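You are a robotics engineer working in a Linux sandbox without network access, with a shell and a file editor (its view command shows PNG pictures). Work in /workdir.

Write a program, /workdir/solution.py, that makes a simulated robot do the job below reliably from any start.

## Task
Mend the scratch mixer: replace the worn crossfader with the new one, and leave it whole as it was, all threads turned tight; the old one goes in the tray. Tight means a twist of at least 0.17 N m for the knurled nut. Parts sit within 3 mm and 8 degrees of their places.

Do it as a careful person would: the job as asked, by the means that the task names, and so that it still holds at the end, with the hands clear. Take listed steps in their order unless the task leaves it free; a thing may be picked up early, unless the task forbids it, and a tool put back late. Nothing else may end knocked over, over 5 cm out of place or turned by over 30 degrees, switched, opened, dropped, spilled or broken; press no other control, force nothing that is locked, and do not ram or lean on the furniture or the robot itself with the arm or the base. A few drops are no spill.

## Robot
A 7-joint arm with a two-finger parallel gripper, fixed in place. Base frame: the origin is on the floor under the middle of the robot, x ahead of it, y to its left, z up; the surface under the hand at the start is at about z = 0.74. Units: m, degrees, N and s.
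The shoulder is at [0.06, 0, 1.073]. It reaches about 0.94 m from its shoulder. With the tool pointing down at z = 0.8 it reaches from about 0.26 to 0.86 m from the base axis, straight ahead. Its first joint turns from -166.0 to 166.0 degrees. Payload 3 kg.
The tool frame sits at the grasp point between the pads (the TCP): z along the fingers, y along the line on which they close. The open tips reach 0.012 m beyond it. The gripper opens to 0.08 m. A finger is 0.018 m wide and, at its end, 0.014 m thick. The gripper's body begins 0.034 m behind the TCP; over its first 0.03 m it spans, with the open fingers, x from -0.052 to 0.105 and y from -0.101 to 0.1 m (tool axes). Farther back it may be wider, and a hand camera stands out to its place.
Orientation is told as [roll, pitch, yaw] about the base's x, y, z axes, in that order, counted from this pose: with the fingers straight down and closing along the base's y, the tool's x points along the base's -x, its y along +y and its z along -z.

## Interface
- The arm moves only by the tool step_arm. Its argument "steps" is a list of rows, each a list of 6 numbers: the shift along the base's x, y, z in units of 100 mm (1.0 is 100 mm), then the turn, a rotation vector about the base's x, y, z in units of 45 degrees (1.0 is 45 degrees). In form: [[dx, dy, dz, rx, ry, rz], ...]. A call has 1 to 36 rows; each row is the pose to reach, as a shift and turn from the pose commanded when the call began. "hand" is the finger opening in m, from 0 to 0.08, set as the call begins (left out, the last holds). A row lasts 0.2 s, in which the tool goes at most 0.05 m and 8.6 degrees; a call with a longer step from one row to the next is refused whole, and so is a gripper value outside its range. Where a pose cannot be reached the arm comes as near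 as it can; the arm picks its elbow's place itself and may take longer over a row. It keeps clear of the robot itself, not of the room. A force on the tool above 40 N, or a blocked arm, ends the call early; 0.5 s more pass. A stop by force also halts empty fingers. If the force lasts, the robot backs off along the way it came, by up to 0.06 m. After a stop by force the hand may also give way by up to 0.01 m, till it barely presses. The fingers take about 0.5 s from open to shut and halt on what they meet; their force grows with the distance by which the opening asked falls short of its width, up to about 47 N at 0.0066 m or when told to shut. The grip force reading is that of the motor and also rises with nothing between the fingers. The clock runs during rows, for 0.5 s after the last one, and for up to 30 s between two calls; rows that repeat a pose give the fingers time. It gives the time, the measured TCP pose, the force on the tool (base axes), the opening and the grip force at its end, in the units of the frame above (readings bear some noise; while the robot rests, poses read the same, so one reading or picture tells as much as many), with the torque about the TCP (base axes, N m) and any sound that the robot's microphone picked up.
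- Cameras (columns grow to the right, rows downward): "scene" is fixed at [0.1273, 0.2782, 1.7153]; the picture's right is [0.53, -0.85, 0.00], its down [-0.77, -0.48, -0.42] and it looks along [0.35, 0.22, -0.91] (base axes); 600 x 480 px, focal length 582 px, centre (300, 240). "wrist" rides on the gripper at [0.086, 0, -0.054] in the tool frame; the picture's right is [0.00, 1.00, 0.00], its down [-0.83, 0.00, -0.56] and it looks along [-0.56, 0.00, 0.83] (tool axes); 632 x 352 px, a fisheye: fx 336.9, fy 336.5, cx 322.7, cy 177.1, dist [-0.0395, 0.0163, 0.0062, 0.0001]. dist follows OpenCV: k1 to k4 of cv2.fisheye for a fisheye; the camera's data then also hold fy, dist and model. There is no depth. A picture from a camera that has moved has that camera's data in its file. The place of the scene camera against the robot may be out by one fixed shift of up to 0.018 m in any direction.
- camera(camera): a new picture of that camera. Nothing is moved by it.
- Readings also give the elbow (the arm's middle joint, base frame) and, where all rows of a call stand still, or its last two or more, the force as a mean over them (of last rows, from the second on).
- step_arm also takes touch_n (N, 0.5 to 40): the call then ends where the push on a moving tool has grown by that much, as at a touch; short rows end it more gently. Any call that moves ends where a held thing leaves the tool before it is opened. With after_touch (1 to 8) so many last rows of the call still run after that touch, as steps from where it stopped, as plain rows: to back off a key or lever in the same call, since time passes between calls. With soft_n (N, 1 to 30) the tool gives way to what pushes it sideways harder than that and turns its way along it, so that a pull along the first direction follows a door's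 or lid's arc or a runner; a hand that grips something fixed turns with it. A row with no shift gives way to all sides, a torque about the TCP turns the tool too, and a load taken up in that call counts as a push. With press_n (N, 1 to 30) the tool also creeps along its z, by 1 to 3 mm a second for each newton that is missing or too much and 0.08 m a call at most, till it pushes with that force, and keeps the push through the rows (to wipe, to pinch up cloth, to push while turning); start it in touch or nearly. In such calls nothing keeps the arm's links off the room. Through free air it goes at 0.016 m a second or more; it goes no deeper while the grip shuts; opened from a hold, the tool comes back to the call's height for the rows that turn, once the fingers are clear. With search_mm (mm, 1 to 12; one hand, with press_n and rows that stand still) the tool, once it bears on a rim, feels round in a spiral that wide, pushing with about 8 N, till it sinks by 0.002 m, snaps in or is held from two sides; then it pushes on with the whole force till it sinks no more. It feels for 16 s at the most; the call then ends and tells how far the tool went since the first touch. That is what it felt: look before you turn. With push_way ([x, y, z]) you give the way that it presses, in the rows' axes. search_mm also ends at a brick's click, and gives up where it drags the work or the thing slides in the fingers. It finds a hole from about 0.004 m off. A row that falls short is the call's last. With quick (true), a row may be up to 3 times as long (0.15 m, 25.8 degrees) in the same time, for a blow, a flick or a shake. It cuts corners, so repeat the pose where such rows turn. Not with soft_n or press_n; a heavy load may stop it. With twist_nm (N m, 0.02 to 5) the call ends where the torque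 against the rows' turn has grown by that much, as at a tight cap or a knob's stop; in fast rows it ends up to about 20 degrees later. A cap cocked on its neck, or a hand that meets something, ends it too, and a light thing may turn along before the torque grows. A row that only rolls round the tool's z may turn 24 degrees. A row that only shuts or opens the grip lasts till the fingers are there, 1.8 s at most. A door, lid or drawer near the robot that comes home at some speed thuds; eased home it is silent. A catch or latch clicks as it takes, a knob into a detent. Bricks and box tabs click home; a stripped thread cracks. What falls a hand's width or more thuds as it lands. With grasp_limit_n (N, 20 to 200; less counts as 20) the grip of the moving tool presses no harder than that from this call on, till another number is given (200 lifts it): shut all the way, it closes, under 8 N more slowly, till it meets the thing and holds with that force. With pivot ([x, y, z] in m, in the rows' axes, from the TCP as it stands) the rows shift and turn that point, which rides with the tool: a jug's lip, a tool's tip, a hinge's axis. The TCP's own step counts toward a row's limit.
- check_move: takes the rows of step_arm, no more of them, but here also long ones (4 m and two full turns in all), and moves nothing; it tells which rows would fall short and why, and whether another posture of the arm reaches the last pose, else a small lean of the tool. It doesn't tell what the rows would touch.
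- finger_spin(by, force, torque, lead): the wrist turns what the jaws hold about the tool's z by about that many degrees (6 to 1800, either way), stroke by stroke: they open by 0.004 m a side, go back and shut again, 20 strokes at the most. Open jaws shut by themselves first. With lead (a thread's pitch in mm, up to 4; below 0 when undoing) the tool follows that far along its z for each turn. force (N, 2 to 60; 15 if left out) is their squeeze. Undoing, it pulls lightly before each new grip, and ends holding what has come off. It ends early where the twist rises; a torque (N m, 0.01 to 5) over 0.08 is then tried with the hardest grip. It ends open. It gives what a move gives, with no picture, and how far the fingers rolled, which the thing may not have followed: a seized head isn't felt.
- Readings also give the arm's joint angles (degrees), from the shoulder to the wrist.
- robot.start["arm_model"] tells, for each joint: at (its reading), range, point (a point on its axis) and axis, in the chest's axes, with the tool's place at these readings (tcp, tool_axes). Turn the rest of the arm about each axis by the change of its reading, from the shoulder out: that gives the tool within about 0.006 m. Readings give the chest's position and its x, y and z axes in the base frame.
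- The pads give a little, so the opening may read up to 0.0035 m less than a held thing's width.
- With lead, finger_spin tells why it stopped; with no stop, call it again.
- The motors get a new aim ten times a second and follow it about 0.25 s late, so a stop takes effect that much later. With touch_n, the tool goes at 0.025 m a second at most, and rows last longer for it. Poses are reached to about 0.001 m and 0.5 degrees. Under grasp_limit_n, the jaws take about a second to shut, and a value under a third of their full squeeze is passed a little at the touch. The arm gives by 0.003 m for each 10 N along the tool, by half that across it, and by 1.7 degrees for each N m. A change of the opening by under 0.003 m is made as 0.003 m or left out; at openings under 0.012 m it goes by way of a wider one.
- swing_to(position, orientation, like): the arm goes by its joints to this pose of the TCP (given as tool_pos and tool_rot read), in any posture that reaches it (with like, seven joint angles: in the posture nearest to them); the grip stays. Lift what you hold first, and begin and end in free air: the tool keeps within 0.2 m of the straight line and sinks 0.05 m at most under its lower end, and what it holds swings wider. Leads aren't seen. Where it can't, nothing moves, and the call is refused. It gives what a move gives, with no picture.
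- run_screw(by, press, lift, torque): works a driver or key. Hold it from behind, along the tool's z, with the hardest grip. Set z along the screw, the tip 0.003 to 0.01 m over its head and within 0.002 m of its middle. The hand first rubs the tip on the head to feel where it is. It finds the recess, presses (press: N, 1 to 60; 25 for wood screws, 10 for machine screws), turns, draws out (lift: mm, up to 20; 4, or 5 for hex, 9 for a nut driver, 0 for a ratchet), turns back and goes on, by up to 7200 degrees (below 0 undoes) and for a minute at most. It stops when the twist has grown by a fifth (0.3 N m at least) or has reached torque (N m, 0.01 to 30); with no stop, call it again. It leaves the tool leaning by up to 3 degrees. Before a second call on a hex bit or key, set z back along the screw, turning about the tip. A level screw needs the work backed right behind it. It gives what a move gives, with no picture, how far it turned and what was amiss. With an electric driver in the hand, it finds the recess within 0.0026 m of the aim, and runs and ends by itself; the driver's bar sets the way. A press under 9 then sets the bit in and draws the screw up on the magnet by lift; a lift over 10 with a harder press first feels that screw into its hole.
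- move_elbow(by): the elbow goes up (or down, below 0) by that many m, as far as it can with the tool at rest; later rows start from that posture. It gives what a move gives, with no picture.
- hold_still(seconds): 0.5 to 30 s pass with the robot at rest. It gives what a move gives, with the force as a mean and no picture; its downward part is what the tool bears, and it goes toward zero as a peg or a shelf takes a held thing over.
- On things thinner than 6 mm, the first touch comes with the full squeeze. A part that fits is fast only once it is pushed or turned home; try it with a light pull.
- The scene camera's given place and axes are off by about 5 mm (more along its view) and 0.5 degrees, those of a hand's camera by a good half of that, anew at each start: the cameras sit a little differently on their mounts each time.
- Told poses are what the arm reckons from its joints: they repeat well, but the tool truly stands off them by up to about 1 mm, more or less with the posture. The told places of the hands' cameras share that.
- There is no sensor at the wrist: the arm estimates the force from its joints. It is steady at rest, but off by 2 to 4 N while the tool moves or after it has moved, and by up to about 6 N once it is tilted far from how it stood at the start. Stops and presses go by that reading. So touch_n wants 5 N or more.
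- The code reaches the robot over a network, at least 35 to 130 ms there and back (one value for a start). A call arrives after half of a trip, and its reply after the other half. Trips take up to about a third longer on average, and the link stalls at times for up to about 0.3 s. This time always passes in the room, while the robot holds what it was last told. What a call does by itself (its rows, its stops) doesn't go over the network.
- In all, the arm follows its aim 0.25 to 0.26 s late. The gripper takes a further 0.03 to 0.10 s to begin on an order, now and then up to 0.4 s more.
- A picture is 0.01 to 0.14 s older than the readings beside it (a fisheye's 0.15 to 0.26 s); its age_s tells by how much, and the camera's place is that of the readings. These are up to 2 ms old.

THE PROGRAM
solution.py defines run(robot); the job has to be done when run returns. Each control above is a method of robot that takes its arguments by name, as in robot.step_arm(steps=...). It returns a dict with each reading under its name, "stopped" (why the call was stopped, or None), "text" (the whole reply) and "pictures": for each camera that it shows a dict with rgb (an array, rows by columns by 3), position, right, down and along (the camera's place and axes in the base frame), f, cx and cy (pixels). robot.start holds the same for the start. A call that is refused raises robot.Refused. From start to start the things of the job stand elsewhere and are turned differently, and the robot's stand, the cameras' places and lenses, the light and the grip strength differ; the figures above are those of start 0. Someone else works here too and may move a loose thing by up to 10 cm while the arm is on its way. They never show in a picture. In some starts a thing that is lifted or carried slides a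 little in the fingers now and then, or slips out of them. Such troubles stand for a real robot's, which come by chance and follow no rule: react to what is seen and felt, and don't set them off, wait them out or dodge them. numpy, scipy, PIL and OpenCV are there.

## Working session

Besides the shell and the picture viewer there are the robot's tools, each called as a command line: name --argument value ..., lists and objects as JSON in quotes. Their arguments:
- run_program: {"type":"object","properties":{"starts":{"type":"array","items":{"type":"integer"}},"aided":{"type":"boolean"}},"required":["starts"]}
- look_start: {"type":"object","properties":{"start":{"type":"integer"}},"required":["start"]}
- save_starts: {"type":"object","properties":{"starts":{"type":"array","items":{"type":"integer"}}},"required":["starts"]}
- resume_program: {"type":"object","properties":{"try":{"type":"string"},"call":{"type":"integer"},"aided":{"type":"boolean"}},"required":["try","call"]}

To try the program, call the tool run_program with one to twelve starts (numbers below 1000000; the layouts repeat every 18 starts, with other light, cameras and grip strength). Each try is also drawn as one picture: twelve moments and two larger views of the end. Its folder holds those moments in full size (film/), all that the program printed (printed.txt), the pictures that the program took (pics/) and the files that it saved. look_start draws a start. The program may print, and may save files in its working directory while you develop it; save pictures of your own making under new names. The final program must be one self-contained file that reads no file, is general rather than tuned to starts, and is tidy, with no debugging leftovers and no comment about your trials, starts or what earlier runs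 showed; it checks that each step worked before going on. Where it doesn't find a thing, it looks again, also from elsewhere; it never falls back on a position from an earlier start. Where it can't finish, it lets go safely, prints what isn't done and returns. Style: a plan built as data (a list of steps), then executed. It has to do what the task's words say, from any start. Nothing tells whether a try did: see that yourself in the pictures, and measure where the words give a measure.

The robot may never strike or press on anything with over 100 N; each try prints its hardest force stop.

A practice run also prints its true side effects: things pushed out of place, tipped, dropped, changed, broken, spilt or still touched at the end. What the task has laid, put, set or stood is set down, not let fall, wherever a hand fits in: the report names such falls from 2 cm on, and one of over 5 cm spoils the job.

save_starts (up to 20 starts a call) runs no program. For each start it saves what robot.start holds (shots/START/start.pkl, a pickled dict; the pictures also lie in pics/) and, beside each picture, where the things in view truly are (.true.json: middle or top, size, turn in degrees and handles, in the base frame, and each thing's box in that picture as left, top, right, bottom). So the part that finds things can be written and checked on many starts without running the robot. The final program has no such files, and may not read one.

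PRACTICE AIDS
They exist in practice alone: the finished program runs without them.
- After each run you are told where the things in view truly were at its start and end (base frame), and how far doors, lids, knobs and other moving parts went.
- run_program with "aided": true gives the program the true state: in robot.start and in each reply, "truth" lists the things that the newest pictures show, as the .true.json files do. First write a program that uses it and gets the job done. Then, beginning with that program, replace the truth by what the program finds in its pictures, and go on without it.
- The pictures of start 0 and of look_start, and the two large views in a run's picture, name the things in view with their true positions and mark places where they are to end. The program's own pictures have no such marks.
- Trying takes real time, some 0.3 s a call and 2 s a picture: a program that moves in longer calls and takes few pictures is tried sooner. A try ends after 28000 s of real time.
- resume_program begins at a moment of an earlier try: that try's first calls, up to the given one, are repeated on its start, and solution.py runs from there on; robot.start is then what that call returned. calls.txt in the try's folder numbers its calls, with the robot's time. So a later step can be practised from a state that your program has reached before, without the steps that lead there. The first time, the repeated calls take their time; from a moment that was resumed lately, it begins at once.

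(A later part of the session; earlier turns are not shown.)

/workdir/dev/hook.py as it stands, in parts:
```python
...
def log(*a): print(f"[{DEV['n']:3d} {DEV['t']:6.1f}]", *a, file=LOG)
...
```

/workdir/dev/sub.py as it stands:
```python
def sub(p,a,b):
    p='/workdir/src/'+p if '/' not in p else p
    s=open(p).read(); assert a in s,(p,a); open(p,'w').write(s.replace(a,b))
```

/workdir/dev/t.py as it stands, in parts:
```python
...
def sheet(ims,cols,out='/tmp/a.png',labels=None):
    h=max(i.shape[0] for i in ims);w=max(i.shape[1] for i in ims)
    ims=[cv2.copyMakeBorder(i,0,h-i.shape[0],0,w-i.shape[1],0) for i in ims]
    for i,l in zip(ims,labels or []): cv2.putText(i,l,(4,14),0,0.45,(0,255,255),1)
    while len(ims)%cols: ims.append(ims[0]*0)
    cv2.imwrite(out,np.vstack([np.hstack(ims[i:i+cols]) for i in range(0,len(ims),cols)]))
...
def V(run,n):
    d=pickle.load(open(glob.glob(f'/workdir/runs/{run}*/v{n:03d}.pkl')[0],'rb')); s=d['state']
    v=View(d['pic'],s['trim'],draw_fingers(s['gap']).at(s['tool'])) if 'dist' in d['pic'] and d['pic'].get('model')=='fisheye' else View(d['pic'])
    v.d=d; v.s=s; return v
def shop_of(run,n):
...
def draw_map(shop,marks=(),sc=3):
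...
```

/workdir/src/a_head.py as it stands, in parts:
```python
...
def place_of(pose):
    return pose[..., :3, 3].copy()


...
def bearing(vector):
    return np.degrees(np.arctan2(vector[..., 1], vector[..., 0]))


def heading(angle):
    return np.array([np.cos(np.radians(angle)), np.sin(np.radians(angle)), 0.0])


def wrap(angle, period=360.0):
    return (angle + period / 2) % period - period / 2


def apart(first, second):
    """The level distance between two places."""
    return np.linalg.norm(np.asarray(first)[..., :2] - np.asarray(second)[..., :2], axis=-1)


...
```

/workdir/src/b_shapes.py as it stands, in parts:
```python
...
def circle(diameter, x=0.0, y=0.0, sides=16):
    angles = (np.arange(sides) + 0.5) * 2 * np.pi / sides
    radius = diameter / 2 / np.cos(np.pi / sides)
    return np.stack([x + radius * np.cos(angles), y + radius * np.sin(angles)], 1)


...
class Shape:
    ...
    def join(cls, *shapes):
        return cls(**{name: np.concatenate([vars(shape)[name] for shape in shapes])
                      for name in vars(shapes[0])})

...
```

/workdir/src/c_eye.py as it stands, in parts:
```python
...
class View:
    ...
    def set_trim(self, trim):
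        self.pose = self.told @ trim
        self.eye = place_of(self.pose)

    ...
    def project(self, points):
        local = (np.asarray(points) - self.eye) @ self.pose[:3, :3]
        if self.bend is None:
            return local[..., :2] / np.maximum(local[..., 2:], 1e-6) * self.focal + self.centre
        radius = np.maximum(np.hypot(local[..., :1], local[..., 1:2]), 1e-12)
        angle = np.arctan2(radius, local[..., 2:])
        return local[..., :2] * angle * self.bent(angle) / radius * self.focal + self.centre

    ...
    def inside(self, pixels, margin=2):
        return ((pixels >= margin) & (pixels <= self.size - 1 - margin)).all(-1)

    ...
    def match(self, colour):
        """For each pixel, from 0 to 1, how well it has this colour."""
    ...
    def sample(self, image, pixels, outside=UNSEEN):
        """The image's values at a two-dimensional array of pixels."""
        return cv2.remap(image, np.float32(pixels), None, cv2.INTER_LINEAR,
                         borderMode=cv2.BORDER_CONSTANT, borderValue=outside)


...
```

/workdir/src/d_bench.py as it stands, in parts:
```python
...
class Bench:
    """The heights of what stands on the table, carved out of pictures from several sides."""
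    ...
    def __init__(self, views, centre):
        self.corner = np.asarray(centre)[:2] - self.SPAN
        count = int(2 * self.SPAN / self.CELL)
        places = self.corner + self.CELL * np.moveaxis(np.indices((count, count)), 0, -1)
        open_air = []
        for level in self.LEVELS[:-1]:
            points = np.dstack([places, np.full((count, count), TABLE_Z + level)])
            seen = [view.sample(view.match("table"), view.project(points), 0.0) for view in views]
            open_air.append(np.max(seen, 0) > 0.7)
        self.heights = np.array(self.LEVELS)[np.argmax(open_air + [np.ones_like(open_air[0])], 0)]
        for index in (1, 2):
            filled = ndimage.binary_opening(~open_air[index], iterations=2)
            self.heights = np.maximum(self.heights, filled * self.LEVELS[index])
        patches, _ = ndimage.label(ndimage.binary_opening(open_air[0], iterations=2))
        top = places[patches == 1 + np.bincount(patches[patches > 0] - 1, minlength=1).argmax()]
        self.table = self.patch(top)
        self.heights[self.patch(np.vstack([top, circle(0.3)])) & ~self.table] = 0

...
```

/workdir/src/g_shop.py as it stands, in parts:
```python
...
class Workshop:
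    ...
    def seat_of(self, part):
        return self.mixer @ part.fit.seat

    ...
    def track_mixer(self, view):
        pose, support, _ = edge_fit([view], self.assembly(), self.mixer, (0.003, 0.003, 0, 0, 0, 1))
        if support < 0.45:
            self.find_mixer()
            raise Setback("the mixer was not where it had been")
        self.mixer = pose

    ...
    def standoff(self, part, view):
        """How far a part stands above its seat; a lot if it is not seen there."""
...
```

View /tmp/a.png

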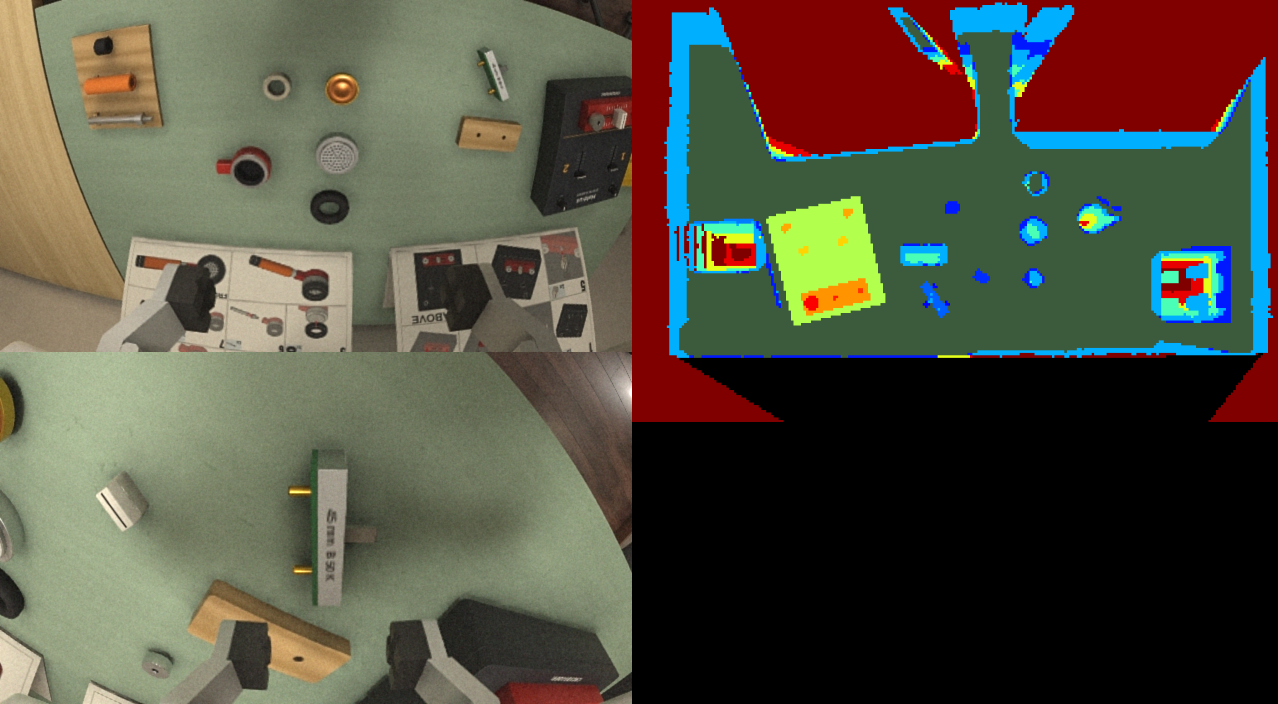

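```bash
cd /workdir && cat > dev/maptest.py <<'EOF'
exec(open('/workdir/dev/t.py').read())
import re,os
def map_views(run):
    L_=open(f'/workdir/runs/{run}/log.txt').read().split('\n')
    k=[i for i,l in enumerate(L_) if 'calibrated' in l][0]
    n=int(re.findall(r'view (\d+)','\n'.join(L_[:k]))[-1])
    shop,_=shop_of(run,n+7)
    vs=[V(run,i) for i in list(range(n+1,n+7))+list(range(n-4,n+1))]
    for v in vs: v.set_trim(shop.trim)
    return shop,vs
JOB=('scratch','fader','crossfader','knurled','scrap','tray','leaflet')
def evaluate(runs,draw=()):
    res={}; ims=[]
    for run in runs:
        shop,vs=map_views(run); t0=time.time()
        shop.bench=Bench(vs,0.4*heading(bearing(place_of(shop.mixer))))
        T={t['name']:t for v in vs for t in v.d['truth'] if 'centre' in t and not any(j in t['name'] for j in JOB)}
        for name,t in T.items():
            c=np.array(t['centre']); r=min(t['size'][:2])/2
            cells=shop.bench.cells(c[:2]+np.array([(x,y) for x in np.linspace(-r,r,7) for y in np.linspace(-r,r,7) if x*x+y*y<=r*r]))
            h=shop.bench.heights[tuple(cells.T)]
            res.setdefault(name,[]).append('%d/%d%%'%(1000*h.max(),100*(h>0).mean()))
        if run in draw: ims.append(draw_map(shop,sc=2))
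    for k,v in res.items(): print(k,' '.join(v))
    if ims: sheet(ims,3)
EOF
cat > /tmp/t5.py <<'EOF'
exec(open('/workdir/dev/maptest.py').read())
runs=['017_start%d'%s for s in (0,1,2,3,5,6,7,8,9,10,11,12)]
evaluate(runs)
shop,vs=map_views('017_start12')
for v in vs[:6]:
    P=np.array([.435,-.04,.758])+np.c_[circle(.026,sides=8),np.zeros(8)]
    uv=v.project(P)
    if v.inside(uv).all():
        L0=v.tones[...,0]; g=np.hypot(cv2.Sobel(L0,-1,1,0),cv2.Sobel(L0,-1,0,1))/8
        print(np.round(np.median(v.sample(v.tones,uv[None])[0],0),3),'grad',np.round(v.sample(g,uv[None])[0],3),'table grad pct',np.round(np.percentile(g[v.match('table')>.9],[50,75,90]),3))
EOF
python3 /tmp/t5.py
```

```text
spare part holder 45/93% 45/100% 45/96% 45/96% 45/96% 45/96% 45/96% 45/96% 45/100% 45/100% 45/96% 45/96%
speaker driver 30/79% 45/75% 45/89% 45/82% 45/86% 45/89% 45/79% 45/79% 30/86% 45/75% 45/75% 45/82%
felt ring 30/17% 30/24% 30/3% 30/6% 30/20% 30/6% 30/34% 30/3% 0/0% 30/24% 30/13% 0/0%
grille cap 30/82% 45/86% 45/89% 60/82% 45/82% 45/72% 45/96% 45/86% 30/82% 45/86% 30/75% 45/82%
ear cup 45/93% 60/93% 90/96% 90/96% 45/100% 90/93% 90/93% 60/100% 45/93% 60/93% 60/93% 60/89%
ear pad 30/41% 45/68% 45/37% 45/55% 30/51% 30/31% 45/51% 45/62% 45/68% 30/44% 45/34%
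end cap 60/100% 90/100% 60/100% 60/100% 90/100% 130/100% 60/100% 130/100% 45/100%
foam grip 130/100% 130/100% 130/100% 90/100% 130/100% 130/100% 300/100% 300/100% 130/100% 130/100% 130/100%
handle parts holder 130/100% 130/100% 130/100% 130/100% 130/100% 300/100% 130/100%
handle stem 60/100% 45/100% 45/100% 45/100% 60/100% 45/100% 45/100% 45/100% 60/100% 45/100%
[ 0.17  -0.077  0.095] grad [0.228 0.132 0.06  0.133 0.082 0.056 0.048 0.168] table grad pct [0.007 0.012 0.024]
[ 0.073 -0.083  0.123] grad [0.021 0.063 0.104 0.081 0.042 0.052 0.072 0.025] table grad pct [0.007 0.011 0.02 ]
[ 0.116 -0.081  0.095] grad [0.046 0.055 0.018 0.028 0.035 0.042 0.04  0.043] table grad pct [0.007 0.012 0.026]
[ 0.21  -0.074  0.072] grad [0.156 0.034 0.076 0.063 0.041 0.032 0.088 0.176] table grad pct [0.007 0.012 0.028]
```

```bash
cd /workdir && cat > /tmp/e1.py <<'EOF'
exec(open('/workdir/dev/sub.py').read())
sub('d_bench.py','''        open_air = []
''','''        bare = [cv2.erode(view.match("table"), np.ones((7, 7))) for view in views]
        open_air = []
''')
sub('d_bench.py','''seen = [view.sample(view.match("table"), view.project(points), 0.0) for view in views]''','''seen = [view.sample(mask, view.project(points), 0.0) for view, mask in zip(views, bare)]''')
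EOF
python3 /tmp/e1.py; cat > /tmp/t5.py <<'EOF'
exec(open('/workdir/dev/maptest.py').read())
runs=['017_start%d'%s for s in (0,1,2,3,5,6,7,8,9,10,11,12)]
evaluate(runs,[runs[i] for i in (0,2,7,8,9,11)])
EOF
python3 /tmp/t5.py
```

```text
spare part holder 60/100% 60/100% 60/100% 60/100% 60/100% 60/100% 60/100% 60/100% 60/100% 60/100% 60/100% 45/100%
speaker driver 45/100% 60/100% 60/100% 45/100% 45/100% 45/100% 45/100% 60/96% 60/100% 60/100% 60/96% 60/100%
felt ring 45/100% 60/100% 60/100% 45/100% 60/100% 60/100% 45/100% 60/100% 45/100% 60/100% 45/96% 30/100%
grille cap 45/100% 60/100% 90/100% 90/100% 90/100% 45/100% 90/100% 60/100% 90/100% 60/100% 60/100% 60/100%
ear cup 45/100% 90/96% 90/100% 90/100% 60/100% 90/100% 90/96% 60/100% 60/100% 90/96% 60/100% 90/100%
ear pad 90/100% 60/96% 60/100% 60/100% 45/96% 45/96% 60/100% 60/100% 60/96% 45/100% 60/96%
end cap 90/100% 90/100% 90/100% 60/100% 90/100% 300/100% 90/100% 130/100% 60/100%
foam grip 130/100% 130/100% 130/100% 300/100% 130/100% 130/100% 300/100% 300/100% 130/100% 130/100% 130/100%
handle parts holder 300/100% 130/100% 130/100% 130/100% 130/100% 300/100% 300/100%
handle stem 90/100% 60/100% 60/100% 60/100% 90/100% 60/100% 45/100% 300/100% 90/100% 60/100%
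```

View /tmp/a.png

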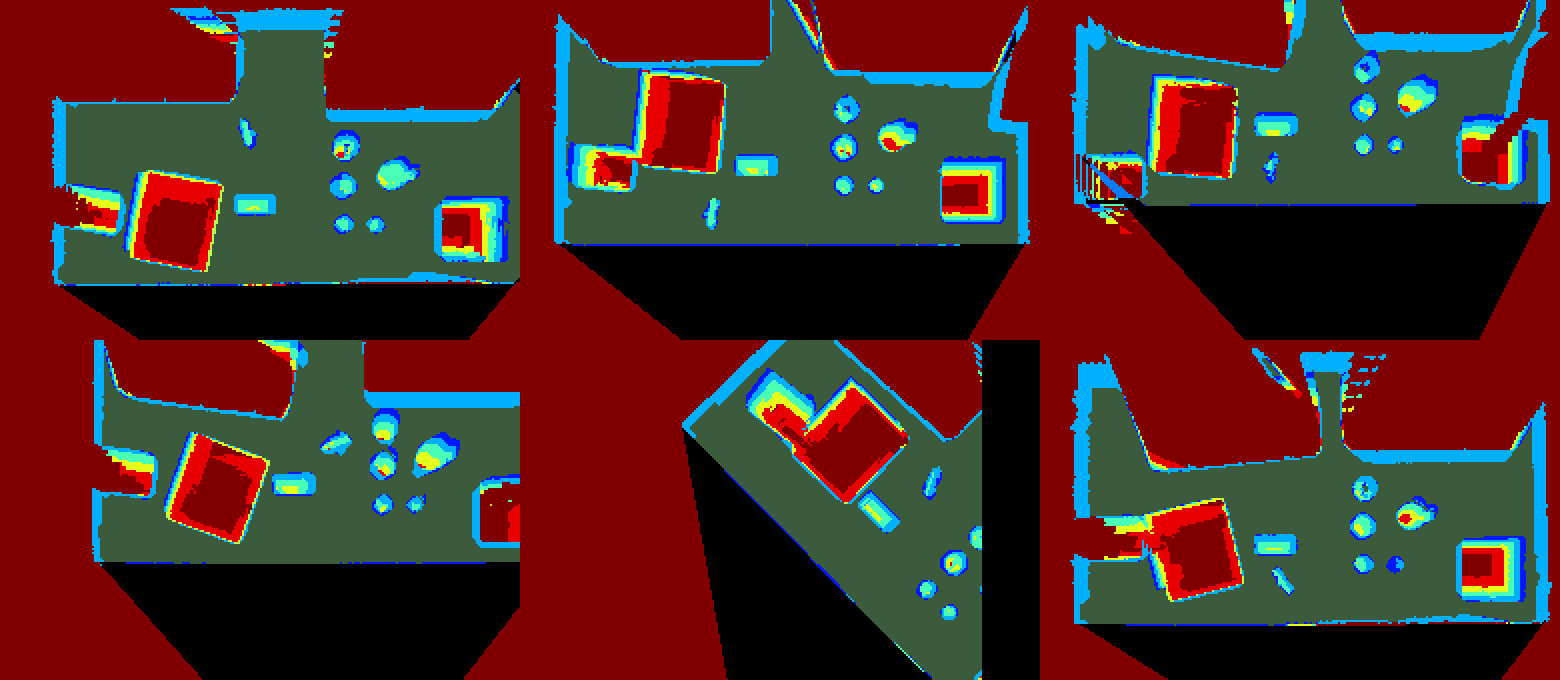

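```bash
cd /workdir && cat > /tmp/e1.py <<'EOF'
exec(open('/workdir/dev/sub.py').read())
sub('d_bench.py','''        bare = [cv2.erode(view.match("table"), np.ones((7, 7))) for view in views]
''','')
sub('d_bench.py','''            seen = [view.sample(mask, view.project(points), 0.0) for view, mask in zip(views, bare)]''','''            fringe = np.ones((1, 1) if level else (7, 7))
            seen = [view.sample(cv2.erode(view.match("table"), fringe), view.project(points), 0.0)
                    for view in views]''')
EOF
python3 /tmp/e1.py; python3 /tmp/t5.py | head -4; sed -n '/left nut up tight/,/SETBACK/p' runs/017_start7/log.txt | grep -v view | sed -n '13,52p' | cut -c1-170
```

```text
spare part holder 45/100% 45/100% 45/100% 45/96% 45/100% 45/100% 45/100% 45/100% 45/100% 45/100% 45/100% 45/100%
speaker driver 45/86% 45/89% 45/93% 45/93% 45/96% 45/100% 45/93% 45/89% 30/96% 45/89% 45/82% 45/89%
felt ring 45/86% 45/89% 30/75% 30/96% 45/89% 45/82% 30/96% 45/62% 30/72% 45/89% 30/65% 30/27%
grille cap 45/82% 45/86% 45/89% 60/86% 45/89% 45/86% 45/96% 45/86% 45/86% 45/86% 45/82% 60/86%
[245  371.2] in hand left nut [0.89, 0.85, 0.84] off [-0.3  0.  -0.2] [0. 0. 0.] TRUE d=[0.1, 0.2, -0.1] yaw -80.0 tilt 0
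[245  371.2] mixer 0.78 (581.6 376.5 740.0 yaw -84.2 tilt 0.0) TRUE d=[0.2, 1.3, 0.5] yaw -85.0 tilt 0
[246  372.3]    x2  [576.5, 426.8, 846.0] [0.1, -0.1, 95.8] F [0.9, 1.1, -0.9] gap 23.9 
[247  373.8]    x5 {'touch_n': 7} [576.0, 427.0, 832.3] [0.2, -0.2, 95.9] F [0.1, 1.3, 0.5] gap 23.6 stopped in row 5: TOUCH
[248  375.7]    x7 {'hand': 0.022} [575.9, 427.1, 832.0] [0.2, -0.1, -42.9] F [0.2, 1.8, -0.2] gap 23.9 
[249  378.7]    x12 {'hand': 0.033} [577.0, 426.8, 832.7] [0.1, 0.1, -153.2] F [-2.1, 0.7, -0.3] gap 33.1 
[250  381.8]    x12 {'hand': 0.022} [575.4, 427.6, 831.1] [0.2, 0.1, -44.2] F [-3.7, 0.9, -1.0] gap 23.9 
[251  385.0]    x12 {'hand': 0.033} [576.6, 427.0, 831.4] [-0.1, -0.1, -153.0] F [-0.5, -0.5, -1.0] gap 33.1 
[252  388.0]    x12 {'hand': 0.022} [576.4, 426.6, 831.0] [0.2, -0.2, -43.8] F [-0.1, -1.6, 0.6] gap 23.9 
[253  391.1]    x12 {'hand': 0.033} [576.7, 426.9, 830.6] [0.3, 0.1, -152.8] F [-0.6, 1.0, -1.5] gap 33.1 
[254  394.3]    x12 {'hand': 0.022} [576.0, 427.0, 830.1] [0.1, -0.2, -43.5] F [-0.7, 0.8, -1.1] gap 24.3 
[255  397.5]    x12 {'hand': 0.033} [576.6, 426.8, 830.1] [0.0, 0.1, -153.1] F [-0.5, 0.8, -0.8] gap 32.7 
[256  400.8]    x12 {'hand': 0.022} [576.0, 427.0, 829.3] [0.1, 0.0, -43.9] F [-0.2, 0.6, -0.8] gap 24.3 
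[257  403.8]    x12 {'hand': 0.033} [576.4, 426.6, 829.5] [0.1, 0.0, -153.3] F [0.5, -1.0, -1.1] gap 33.4 
[258  407.0]    x12 {'hand': 0.022} [575.7, 427.1, 828.5] [0.1, -0.1, -44.0] F [0.8, 3.2, -1.6] gap 23.9 
[259  410.1]    x12 {'hand': 0.033} [576.3, 427.2, 829.3] [0.1, 0.1, -153.1] F [0.9, 1.1, -0.2] gap 33.1 
[260  414.0]    x12 {'hand': 0.022} [576.1, 426.6, 828.1] [0.1, -0.2, -43.6] F [-1.1, -0.4, -1.5] gap 23.9 
[261  417.2]    x12 {'hand': 0.033} [576.6, 427.3, 829.8] [0.0, 0.1, -152.8] F [-0.6, 1.5, -1.5] gap 33.1 
[262  420.4]    x12 {'hand': 0.022} [576.6, 426.5, 828.8] [0.1, 0.0, -43.8] F [-0.8, -2.0, -1.5] gap 23.9 
[263  424.3]    x12 {'hand': 0.033} [576.4, 427.5, 827.8] [0.0, 0.2, -153.5] F [1.5, 0.0, -2.3] gap 33.1 
[264  427.4]    x12 {'hand': 0.022} [576.3, 426.7, 827.2] [0.1, 0.1, -43.6] F [-2.5, -0.6, -2.3] gap 23.9 
[265  430.6]    x12 {'hand': 0.033} [576.1, 427.2, 827.9] [-0.1, 0.1, -152.8] F [-0.4, -0.1, -1.4] gap 33.1 
[266  433.8]    x12 {'hand': 0.022} [576.2, 426.7, 826.6] [0.0, 0.2, -43.9] F [3.1, -0.8, 0.6] gap 23.9 
[267  435.9]    x7 {'hand': 0.033} [576.4, 427.4, 826.8] [-0.3, 0.0, 81.8] F [0.4, 0.8, -0.7] gap 33.1 
[268  437.3]    x4  [576.2, 427.5, 856.8] [-0.2, -0.1, 81.3] F [-0.6, 1.5, -1.1] gap 33.1 
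[269  438.2]    x2 {'hand': 0.07} [576.5, 427.3, 867.8] [-0.2, 0.0, 95.9] F [0.0, -0.4, -2.3] gap 69.9 
[270  438.2] mixer 0.78 (580.2 377.3 740.0 yaw -84.5 tilt 0.0) TRUE d=[-0.2, 0.5, 0.5] yaw -85.0 tilt 0
[271  439.3]    x2 {'hand': 0.04} [575.3, 428.6, 862.6] [-0.2, 0.0, 95.3] F [2.5, 0.3, -0.8] gap 39.9 
[272  441.3]    x7 {'touch_n': 7} [575.0, 428.8, 827.9] [-0.2, 0.0, 95.3] F [-0.1, -1.0, 0.8] gap 39.9 
[273  442.6]    x1 {'hand': 0} [575.3, 428.2, 827.9] [0.2, 0.1, 95.4] F [0.3, 0.2, -0.7] gap 23.9 
[274  511.0]    finger_spin {'by': 360, 'force': 25, 'torque': 0.26, 'lead': 0.8} [575.3, 428.2, 828.8] [0.2, 0.2, 87.5] F [1.3, 1.1, 0.8] gap 38.4 fingers rolled: 360.0 
[275  551.1]    finger_spin {'by': 360, 'force': 25, 'torque': 0.26, 'lead': 0.8} [574.8, 426.8, 828.7] [0.3, 0.5, 85.2] F [1.0, -0.3, -0.7] gap 38.4 fingers rolled: 360.
[276  591.6]    finger_spin {'by': 360, 'force': 25, 'torque': 0.26, 'lead': 0.8} [574.8, 427.9, 828.6] [0.1, 0.6, 82.4] F [0.2, -0.4, -1.0] gap 38.4 fingers rolled: 360.
[277  623.2]    finger_spin {'by': 360, 'force': 25, 'torque': 0.26, 'lead': 0.8} [575.0, 426.5, 828.4] [0.2, 0.8, 82.3] F [0.6, 0.0, -1.2] gap 38.4 fingers rolled: 360.0
[277  623.2] !!!!! SETBACK the left nut does not get tight
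```

```bash
cd /workdir && sed -n '/does not get tight/,/=====/p' runs/017_start7/log.txt | grep -v -E "view|x1[0-3] \{'hand': 0.0(33|16)\}" | cut -c1-190 | sed -n '1,12p;20,50p'; cat > /tmp/t6.py <<'EOF'
exec(open('/workdir/dev/t.py').read())
import re
for s in (0,1,2,3,5,6,7,8,9,10,11):
    L_=open(f'/workdir/runs/017_start{s}/log.txt').read().split('\n')
    out=[]
    for k,l in enumerate(L_):
        if 'finger_spin' in l and 'finger_spin' not in L_[k-1]:
            n=int(re.findall(r'view (\d+)','\n'.join(L_[:k]))[-1]); shop,v=shop_of(f'017_start{s}',n)
            nm=[x for x in L_[:k] if '=====' in x][-1].split('the ')[1].split(' up')[0]
            p=shop.parts[nm]; shop.track_mixer(v)
            t=min([t for t in v.d['truth'] if t['name']=='knurled nut'],key=lambda t:apart(t['centre'],place_of(shop.seat_of(p))))
            m=[t for t in v.d['truth'] if t['name']=='fader cover'][0]
            rolled=0;j=k
            while 'finger_spin' in L_[j]: rolled+=float(re.search(r'rolled: ([-\d.]+)',L_[j]).group(1)); j+=1
            out.append('%s: seen %.1f true z %.0f yaw %.0f, rolled %.0f'%(nm,shop.standoff(p,v)*1000,t['centre'][2]*1000,wrap(m['yaw']-t['yaw']),rolled))
    print(s,' | '.join(out))
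EOF
python3 /tmp/t6.py
```

```text
[277  623.2] !!!!! SETBACK the left nut does not get tight
[278  624.2]    x1 {'hand': 0.0544} [575.0, 426.6, 828.4] [0.2, 0.8, 82.3] F [0.5, 0.0, -1.1] gap 54.3 
[279  625.5]    x4  [574.8, 425.7, 865.2] [0.1, 0.8, 82.4] F [1.3, 0.5, -2.1] gap 54.3 
[280  626.5]    x2 {'hand': 0.07} [575.2, 427.4, 868.0] [-0.2, -0.3, 95.6] F [1.1, 0.0, -1.2] gap 70.3 
[281  626.5] mixer 0.79 (579.6 376.8 740.0 yaw -84.4 tilt 0.0) TRUE d=[0.2, 0.2, 0.5] yaw -85.0 tilt 0
[281  626.5] standoff left nut 0.1 [0.85, 0.85, 0.85] TRUE d=[-0.3, 0.6, 0.5] yaw -118.0 tilt 0
[282  627.6]    x2 {'hand': 0.04} [574.5, 427.5, 862.5] [0.2, 0.1, 95.5] F [0.0, 1.6, -1.5] gap 40.3 
[283  629.5]    x7 {'touch_n': 7} [575.1, 427.3, 827.9] [0.2, 0.1, 95.5] F [-0.2, 0.3, 1.3] gap 40.3 
[284  630.9]    x1 {'hand': 0} [574.6, 427.4, 827.9] [-0.1, 0.5, 95.4] F [-0.8, 1.2, 0.1] gap 23.6 
[285  633.1]    x7 {'hand': 0.033} [574.7, 427.5, 827.9] [-0.2, 0.3, -43.8] F [0.7, -1.0, -0.1] gap 33.4 
[305  695.9]    x7 {'hand': 0.033} [574.6, 428.2, 834.0] [-0.2, 0.0, 81.1] F [-0.7, 0.7, -0.6] gap 33.4 
[306  697.0]    x1 {'hand': 0} [574.9, 427.9, 834.0] [-0.3, 0.1, 81.4] F [-0.3, -0.1, -3.3] gap 23.6 
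[313  709.0]    x5 {'press_n': 6, 'search_mm': 3} [574.6, 426.8, 833.9] [-0.1, -0.3, 95.5] F [-1.1, 0.4, 0.3] gap 23.6 the tool went since the first touch: [-0.0005, -0.0008, -0.0001] / stop
[314  710.9]    x7 {'hand': 0.022} [574.5, 426.4, 833.6] [-0.1, -0.5, -42.8] F [-2.1, -2.7, -1.2] gap 23.9 
[316  717.2]    x12 {'hand': 0.022} [574.5, 426.6, 832.6] [-0.1, -0.2, -44.0] F [-1.0, -2.8, -2.7] gap 23.9 
[318  723.4]    x12 {'hand': 0.022} [575.1, 426.3, 832.3] [0.2, -0.3, -43.7] F [1.3, -1.8, 0.6] gap 23.9 
[320  729.5]    x12 {'hand': 0.022} [575.1, 426.2, 831.8] [0.0, -0.2, -44.0] F [0.5, -2.1, -1.3] gap 23.9 
[322  736.0]    x12 {'hand': 0.022} [575.1, 426.2, 831.4] [0.0, -0.2, -43.7] F [-0.1, -1.8, -2.5] gap 23.9 
[324  742.2]    x12 {'hand': 0.022} [574.8, 426.2, 830.3] [-0.1, -0.2, -44.2] F [-1.2, -3.0, 0.3] gap 23.9 
[326  748.5]    x12 {'hand': 0.022} [574.8, 426.6, 829.5] [0.1, -0.1, -43.7] F [-3.4, -2.2, -0.5] gap 23.9 
[328  755.3]    x12 {'hand': 0.022} [574.9, 426.3, 828.8] [0.2, -0.1, -43.9] F [0.1, 0.4, -0.6] gap 23.9 
[330  761.6]    x12 {'hand': 0.022} [574.4, 426.6, 828.6] [0.1, -0.1, -43.9] F [-1.9, -2.5, -0.2] gap 23.9 
[332  768.0]    x12 {'hand': 0.022} [574.4, 426.6, 828.5] [-0.1, -0.2, -43.4] F [-0.6, -2.6, -1.8] gap 24.7 
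[333  770.6]    x7 {'hand': 0.033} [575.2, 426.9, 828.5] [0.0, -0.1, 82.0] F [1.8, -0.3, -1.2] gap 33.4 
[334  771.9]    x4  [574.3, 427.2, 858.2] [0.0, -0.1, 81.5] F [-0.3, 0.8, -3.0] gap 33.4 
[335  772.9]    x2 {'hand': 0.07} [574.9, 427.9, 867.2] [0.0, 0.0, 95.5] F [0.0, 0.6, -1.8] gap 70.7 
[336  772.9] mixer 0.8 (579.2 376.7 740.0 yaw -84.3 tilt 0.0) TRUE d=[-0.2, 1.2, 0.5] yaw -84.0 tilt 0
[337  774.0]    x2 {'hand': 0.04} [574.3, 427.2, 863.3] [0.0, -0.1, 95.5] F [2.0, 1.0, -1.0] gap 40.7 
[338  776.1]    x8 {'touch_n': 7} [573.8, 428.2, 828.0] [0.0, 0.0, 95.5] F [0.4, 0.2, -0.3] gap 40.7 
[339  777.3]    x1 {'hand': 0} [574.0, 428.0, 828.1] [0.0, 0.0, 95.8] F [1.0, 0.2, -1.1] gap 23.6 
[340  790.8]    finger_spin {'by': 360, 'force': 25, 'torque': 0.26, 'lead': 0.8} [574.6, 427.8, 828.1] [0.0, -0.3, 49.9] F [-0.2, -0.1, -0.8] gap 37.6 fingers rolled: 37.0 / strokes: 2 / st
[341  792.2]    x4  [574.5, 427.8, 858.1] [0.0, -0.3, 49.9] F [0.8, 1.5, -2.3] gap 37.6 
[342  794.0]    x6 {'hand': 0.07} [573.9, 427.5, 868.4] [0.1, 0.1, 95.6] F [1.5, 0.2, -2.1] gap 69.9 
[343  794.0] mixer 0.79 (579.2 376.7 740.0 yaw -84.4 tilt 0.0) TRUE d=[-0.2, 1.1, 0.5] yaw -84.0 tilt 0
[343  794.0] standoff left nut 0.1 [0.84, 0.84, 0.84] TRUE d=[0.2, 0.5, 0.5] yaw 173.0 tilt 0
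[343  794.0] ===== do the right nut up tight
0 left nut: seen 0.2 true z 820 yaw 46, rolled 52 | right nut: seen 0.3 true z 820 yaw 51, rolled 174
1 left nut: seen inf true z 748 yaw 121, rolled 361 | right nut: seen inf true z 820 yaw 55, rolled 1
2 left nut: seen 0.4 true z 820 yaw 63, rolled 2 | right nut: seen 0.1 true z 820 yaw 45, rolled 17
3 left nut: seen 0.6 true z 820 yaw 40, rolled 332 | right nut: seen 0.6 true z 820 yaw 44, rolled 2
5 left nut: seen 0.3 true z 820 yaw 28, rolled 1 | right nut: seen 0.4 true z 820 yaw 13, rolled 2
6 left nut: seen 0.2 true z 820 yaw 50, rolled 272 | right nut: seen -0.0 true z 820 yaw 16, rolled 21
7 left nut: seen -0.0 true z 820 yaw 20, rolled 1440 | left nut: seen 0.1 true z 820 yaw 93, rolled 37 | right nut: seen 0.1 true z 820 yaw 18, rolled 17
8 left nut: seen 0.5 true z 820 yaw 40, rolled 537 | right nut: seen 0.3 true z 820 yaw 47, rolled 18
9 left nut: seen 0.3 true z 820 yaw 44, rolled 21 | right nut: seen 0.1 true z 820 yaw 51, rolled 566
10 left nut: seen 0.2 true z 820 yaw 52, rolled 23 | right nut: seen -0.0 true z 820 yaw 26, rolled 99
11 left nut: seen 0.4 true z 820 yaw 46, rolled 174 | right nut: seen 0.2 true z 820 yaw 27, rolled 206
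```

```bash
cd /workdir && grep -n -E "finger_spin" runs/017_start5/calls.txt runs/017_start7/calls.txt | cut -c1-150; cat > dev/exp_torque.py <<'EOF'
import numpy as np
def run(robot):
    def yaw(d):
        p=np.array(d['tool_pos']); t=[t for t in robot.camera(camera='wrist')['truth'] if t['name']=='knurled nut']
        t=min(t,key=lambda t:np.linalg.norm(np.array(t['centre'])-p)); return t['yaw']
    d=robot.step_arm(steps=[[0]*6]*4,hand=0.04,grasp_limit_n=200)
    print('open M',d['moment'][2],'nut',yaw(d),'tool',d['tool_rot'][2])
    d=robot.step_arm(steps=[[0]*6]*6,hand=0)
    print('shut M',d['moment'][2],'grip',d['grip_force'],'tool',d['tool_rot'][2])
    out=[]
    for a in [-.5,-.5,-1,-1,-2,-3,-3,-5,-5,-10,-10,-10,-10,3,3,5]:
        d=robot.step_arm(steps=[[0,0,0,0,0,a/45*k/4] for k in (1,2,3,4,4,4)])
        out.append('%.1f:%.3f:%.0f'%(d['tool_rot'][2],d['moment'][2],yaw(d)))
    print(' '.join(out))
EOF
cp dev/exp_torque.py solution.py
```

```text
runs/017_start5/calls.txt:274:274 467.1 s finger_spin
runs/017_start5/calls.txt:318:318 568.8 s finger_spin
runs/017_start7/calls.txt:274:274 511.0 s finger_spin
runs/017_start7/calls.txt:275:275 551.1 s finger_spin
runs/017_start7/calls.txt:276:276 591.6 s finger_spin
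runs/017_start7/calls.txt:277:277 623.2 s finger_spin
runs/017_start7/calls.txt:340:340 790.8 s finger_spin
runs/017_start7/calls.txt:384:384 891.6 s finger_spin
```

resume_program --try "017_start5" --call 318 --aided true

```text
start 5: the program ran to its end; ended at 603 s after 35 calls; force stops 0; side effects: fader nut1 is still touched; picture: runs/018_start5/film.png
truly, at the start (base frame, m): scratch mixer middle [0.583, 0.288, 0.781], turned -89.0 degrees; fader cover middle [0.507, 0.286, 0.804], turned -89.0 degrees; fader cap middle [0.507, 0.286, 0.824], turned -89.0 degrees; new crossfader middle [0.486, 0.094, 0.751], turned 109.0 degrees; knurled nut middle [0.506, 0.337, 0.82], turned -89.0 degrees; knurled nut middle [0.508, 0.235, 0.82], turned -89.0 degrees; worn crossfader middle [0.507, 0.286, 0.805], turned -89.0 degrees; scrap tray top [0.59, 0.522, 0.744], turned -90.0 degrees; scratch mixer channel two fader middle [0.613, 0.249, 0.801], slid to 0.036 (shut 0.0, open 0.045); spare part holder middle [0.585, 0.11, 0.747], turned -90.0 degrees; scratch mixer channel one fader middle [0.611, 0.329, 0.801], slid to 0.036 (shut 0.0, open 0.045); scratch mixer channel two gain knob middle [0.666, 0.226, 0.803], turned to 0.0 degrees (shut -140.0, open 140.0); scratch mixer channel one gain knob middle [0.663, 0.354, 0.803], turned to 0.0 degrees (shut -140.0, open 140.0); speaker driver middle [0.535, -0.11, 0.748], turned -90.0 degrees
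truly, at the end (base frame, m): scratch mixer middle [0.579, 0.287, 0.781], turned -88.0 degrees; fader cover middle [0.504, 0.285, 0.804], turned -88.0 degrees; fader cap middle [0.578, 0.008, 0.749], turned -30.0 degrees; new crossfader middle [0.503, 0.285, 0.805], turned -88.0 degrees; knurled nut middle [0.502, 0.336, 0.82], turned -125.0 degrees; knurled nut middle [0.505, 0.234, 0.82], turned -119.0 degrees; worn crossfader middle [0.59, 0.522, 0.759], turned -128.0 degrees; scrap tray top [0.59, 0.523, 0.744], turned -90.0 degrees; scratch mixer channel two fader middle [0.61, 0.248, 0.801], slid to 0.036 (shut 0.0, open 0.045); scratch mixer channel one fader middle [0.608, 0.328, 0.801], slid to 0.036 (shut 0.0, open 0.045); scratch mixer channel two gain knob middle [0.663, 0.225, 0.803], turned to 0.0 degrees (shut -140.0, open 140.0); spare part holder middle [0.585, 0.11, 0.747], turned -90.0 degrees; scratch mixer channel one gain knob middle [0.66, 0.353, 0.803], turned to 0.0 degrees (shut -140.0, open 140.0); tray middle [0.59, 0.523, 0.752], turned -90.0 degrees; speaker driver middle [0.535, -0.11, 0.748], turned -90.0 degrees; leaflet middle [0.881, 0.179, 0.873], turned -77.0 degrees
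truly, parts that move: scratch mixer channel two fader slides from 0 (shut) to 45 (open) mm: 36 at the start, 36 to 36 on the way, 36 at the end; scratch mixer channel one fader slides from 0 (shut) to 45 (open) mm: 36 at the start, 36 to 36 on the way, 36 at the end; scratch mixer channel two gain knob turns from -140 (shut) to 140 (open) degrees: 0 at the start, 0 to 0 on the way, 0 at the end; scratch mixer channel one gain knob turns from -140 (shut) to 140 (open) degrees: 0 at the start, 0 to 0 on the way, 0 at the end
open M 0.02 nut -103.0 tool 76.0
shut M 0.0 grip 38.2 tool 76.0
75.8:0.110:-103 75.4:0.100:-103 74.5:0.140:-104 73.5:0.180:-105 71.4:0.210:-107 68.5:0.450:-109 65.6:0.420:-111 60.5:0.320:-116 55.6:0.480:-118 45.4:0.370:-118 34.9:0.060:-118 25.3:0.540:-119 15.5:0.320:-119 17.6:-0.060:-119 20.9:-0.110:-119 26.3:0.120:-119
```

resume_program --try "017_start7" --call 340 --aided true

```text
start 7: the program ran to its end; ended at 824 s after 35 calls; force stops 0; side effects: fader nut0 is still touched; picture: runs/019_start7/film.png
truly, at the start (base frame, m): scratch mixer middle [0.657, 0.383, 0.781], turned -85.0 degrees; fader cover middle [0.581, 0.376, 0.804], turned -85.0 degrees; fader cap middle [0.581, 0.376, 0.824], turned -85.0 degrees; new crossfader middle [0.674, 0.088, 0.751], turned -74.0 degrees; knurled nut middle [0.576, 0.427, 0.82], turned -85.0 degrees; knurled nut middle [0.586, 0.325, 0.82], turned -85.0 degrees; worn crossfader middle [0.581, 0.376, 0.805], turned -85.0 degrees; scrap tray top [0.628, 0.59, 0.744], turned -83.0 degrees; spare part holder middle [0.585, 0.21, 0.747], turned -90.0 degrees; speaker driver middle [0.535, -0.01, 0.748], turned -90.0 degrees; scratch mixer channel two fader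 middle [0.69, 0.346, 0.801], slid to 0.036 (shut 0.0, open 0.045); grille cap middle [0.63, -0.01, 0.75], turned -90.0 degrees; scratch mixer channel two gain knob middle [0.745, 0.327, 0.803], turned to 0.0 degrees (shut -140.0, open 140.0); felt ring middle [0.535, -0.09, 0.749], turned -90.0 degrees; scratch mixer channel one fader middle [0.682, 0.426, 0.801], slid to 0.036 (shut 0.0, open 0.045); ear pad middle [0.725, -0.015, 0.749], turned -90.0 degrees
truly, at the end (base frame, m): scratch mixer middle [0.655, 0.383, 0.781], turned -84.0 degrees; fader cover middle [0.58, 0.376, 0.804], turned -84.0 degrees; fader cap middle [0.485, 0.267, 0.749], turned -60.0 degrees; new crossfader middle [0.579, 0.376, 0.805], turned -84.0 degrees; knurled nut middle [0.574, 0.427, 0.82], turned 152.0 degrees; knurled nut middle [0.466, 0.188, 0.748], turned -90.0 degrees; worn crossfader middle [0.623, 0.586, 0.759], turned -119.0 degrees; scrap tray top [0.628, 0.59, 0.744], turned -83.0 degrees; scratch mixer channel one fader middle [0.68, 0.426, 0.801], slid to 0.036 (shut 0.0, open 0.045); scratch mixer channel two fader middle [0.688, 0.346, 0.801], slid to 0.036 (shut 0.0, open 0.045); scratch mixer channel one gain knob middle [0.73, 0.455, 0.803], turned to -0.0 degrees (shut -140.0, open 140.0); tray middle [0.628, 0.59, 0.752], turned -83.0 degrees; scratch mixer channel two gain knob middle [0.743, 0.328, 0.803], turned to -0.0 degrees (shut -140.0, open 140.0); spare part holder middle [0.585, 0.21, 0.747], turned -90.0 degrees; leaflet middle [0.964, 0.354, 0.873], turned -92.0 degrees; grille cap middle [0.63, -0.01, 0.75], turned -90.0 degrees
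truly, parts that move: scratch mixer channel two fader slides from 0 (shut) to 45 (open) mm: 36 at the start, 36 to 36 on the way, 36 at the end; scratch mixer channel two gain knob turns from -140 (shut) to 140 (open) degrees: 0 at the start, 0 to 0 on the way, -0 at the end; scratch mixer channel one fader slides from 0 (shut) to 45 (open) mm: 36 at the start, 36 to 36 on the way, 36 at the end; scratch mixer channel one gain knob turns from -140 (shut) to 140 (open) degrees: 0 at the start, 0 to 0 on the way, -0 at the end
open M 0.11 nut 173.0 tool 49.9
shut M 0.21 grip 45.9 tool 50.0
49.6:0.190:172 49.1:0.290:172 48.0:0.100:171 47.1:0.300:170 45.0:0.180:168 42.1:0.130:165 39.2:0.170:163 34.3:0.420:158 29.4:0.500:154 19.0:0.060:152 8.8:0.020:152 -0.8:0.210:152 -10.9:0.080:151 -8.4:-0.120:151 -5.2:-0.060:151 -0.6:-0.110:152
```

```bash
cd /workdir && grep -n -A9 "undo the right nut" runs/017_start5/log.txt | grep "hand': 0}" | cut -c1-100; grep -A9 "undo the right nut" runs/017_start7/log.txt | grep "hand': 0}" | cut -c1-100; cat > dev/exp_torque.py <<'EOF'
import numpy as np
def run(robot):
    def yaw(d):
        p=np.array(d['tool_pos']); t=[t for t in robot.camera(camera='wrist')['truth'] if t['name']=='knurled nut']
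        t=min(t,key=lambda t:np.linalg.norm(np.array(t['centre'])-p)); return t['yaw']
    def roll(a,step,**k):
        n=int(np.ceil(abs(a)/step)); return robot.step_arm(steps=[[0,0,0,0,0,a/45*(i+1)/n] for i in range(n)],**k)
    def cycle(a,step,twist):
        d0=robot.step_arm(steps=[[0]*6],hand=0,grasp_limit_n=40); y0=yaw(d0)
        d=roll(-a,step,**({'twist_nm':twist} if twist else {})); r=(d0['tool_rot'][2]-d['tool_rot'][2])%360
        s='tw%s:%s roll %.0f nut %.0f M %.2f'%(twist,'STOP' if d['stopped'] else 'run',r,(y0-yaw(d)+30)%360-30,d['moment'][2])+(' '+d['text'][d['text'].find('heard'):][:30] if 'heard' in d['text'] else '')
        robot.step_arm(steps=[[0]*6],hand=0.034,grasp_limit_n=200); roll(r,20); return s
    d=robot.step_arm(steps=[[0]*6],hand=0.034,grasp_limit_n=200); print('nut',yaw(d))
    def home(a):
        robot.step_arm(steps=[[0]*6],hand=0.034,grasp_limit_n=200)
    print(' | '.join(cycle(60,3,t) for t in (0.15,0.2,0.25,0.3,0.35,0.4,0.5,None,None,0.2,0.25,0.3)))
    robot.step_arm(steps=[[0]*6],hand=0,grasp_limit_n=40); d=roll(130,10); print('undone to',yaw(d))
    robot.step_arm(steps=[[0]*6],hand=0.034,grasp_limit_n=200); roll(-130,20)
    print(' | '.join(cycle(35,3,t) for t in (0.15,0.2,0.25,0.25,0.25)))
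    robot.step_arm(steps=[[0,0,.3,0,0,0]],hand=0.04)
EOF
cp dev/exp_torque.py solution.py
```

```text
66-[ 49   60.2]    x1 {'hand': 0} [507.3, 235.2, 828.4] [-0.4, 0.0, 91.1] F [1.4, 1.6, 1.6] gap 23.4
[ 49   59.4]    x1 {'hand': 0} [585.9, 326.1, 828.4] [-0.2, -0.3, 95.2] F [-1.6, -0.6, -0.4] gap 23.
```

resume_program --try "017_start5" --call 49 --aided true

```text
start 5: the program ran to its end; ended at 171 s after 110 calls; force stops 0; side effects: none; picture: runs/020_start5/film.png
truly, at the start (base frame, m): scratch mixer middle [0.583, 0.288, 0.781], turned -89.0 degrees; fader cover middle [0.507, 0.286, 0.804], turned -89.0 degrees; fader cap middle [0.507, 0.286, 0.824], turned -89.0 degrees; new crossfader middle [0.486, 0.094, 0.751], turned 109.0 degrees; knurled nut middle [0.506, 0.337, 0.82], turned -89.0 degrees; knurled nut middle [0.508, 0.235, 0.82], turned -89.0 degrees; worn crossfader middle [0.507, 0.286, 0.805], turned -89.0 degrees; scrap tray top [0.59, 0.522, 0.744], turned -90.0 degrees; scratch mixer channel two fader middle [0.613, 0.249, 0.801], slid to 0.036 (shut 0.0, open 0.045); spare part holder middle [0.585, 0.11, 0.747], turned -90.0 degrees; scratch mixer channel one fader middle [0.611, 0.329, 0.801], slid to 0.036 (shut 0.0, open 0.045); scratch mixer channel two gain knob middle [0.666, 0.226, 0.803], turned to 0.0 degrees (shut -140.0, open 140.0); scratch mixer channel one gain knob middle [0.663, 0.354, 0.803], turned to 0.0 degrees (shut -140.0, open 140.0); speaker driver middle [0.535, -0.11, 0.748], turned -90.0 degrees
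truly, at the end (base frame, m): scratch mixer middle [0.581, 0.288, 0.781], turned -89.0 degrees; fader cover middle [0.505, 0.287, 0.804], turned -89.0 degrees; fader cap middle [0.578, 0.008, 0.749], turned -30.0 degrees; new crossfader middle [0.486, 0.094, 0.751], turned 109.0 degrees; knurled nut middle [0.504, 0.338, 0.82], turned -89.0 degrees; knurled nut middle [0.506, 0.236, 0.82], turned -113.0 degrees; worn crossfader middle [0.505, 0.286, 0.805], turned -89.0 degrees; scrap tray top [0.59, 0.522, 0.744], turned -90.0 degrees; scratch mixer channel two fader middle [0.611, 0.248, 0.801], slid to 0.036 (shut 0.0, open 0.045); scratch mixer channel one fader middle [0.61, 0.328, 0.801], slid to 0.036 (shut 0.0, open 0.045); scratch mixer channel two gain knob middle [0.664, 0.225, 0.803], turned to -0.0 degrees (shut -140.0, open 140.0); spare part holder middle [0.585, 0.11, 0.747], turned -90.0 degrees; scratch mixer channel one gain knob middle [0.662, 0.353, 0.803], turned to -0.0 degrees (shut -140.0, open 140.0); tray middle [0.59, 0.522, 0.752], turned -90.0 degrees; speaker driver middle [0.535, -0.11, 0.748], turned -90.0 degrees; leaflet middle [0.881, 0.179, 0.873], turned -77.0 degrees
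truly, parts that move: scratch mixer channel two fader slides from 0 (shut) to 45 (open) mm: 36 at the start, 36 to 36 on the way, 36 at the end; scratch mixer channel one fader slides from 0 (shut) to 45 (open) mm: 36 at the start, 36 to 36 on the way, 36 at the end; scratch mixer channel two gain knob turns from -140 (shut) to 140 (open) degrees: 0 at the start, 0 to 0 on the way, -0 at the end; scratch mixer channel one gain knob turns from -140 (shut) to 140 (open) degrees: 0 at the start, 0 to 0 on the way, -0 at the end
nut -89.0
tw0.15:STOP roll 3 nut 3 M 0.16 | tw0.2:STOP roll 10 nut 8 M -0.09 | tw0.25:STOP roll 15 nut 5 M 0.11 | tw0.3:STOP roll 7 nut 4 M 0.03 | tw0.35:STOP roll 35 nut 13 M 0.09 | tw0.4:STOP roll 7 nut 1 M 0.17 | tw0.5:run roll 60 nut 7 M 0.33 | twNone:run roll 60 nut 1 M 0.30 | twNone:run roll 60 nut 1 M 0.28 | tw0.2:STOP roll 14 nut 0 M 0.05 | tw0.25:STOP roll 15 nut 0 M 0.08 | tw0.3:STOP roll 16 nut 0 M 0.04
undone to -19.0
tw0.15:STOP roll 18 nut 18 M 0.27 | tw0.2:STOP roll 24 nut 24 M 0.24 | tw0.25:STOP roll 18 nut 17 M 0.17 | tw0.25:STOP roll 30 nut 31 M 0.06 | tw0.25:STOP roll 1 nut 4 M 0.16
```

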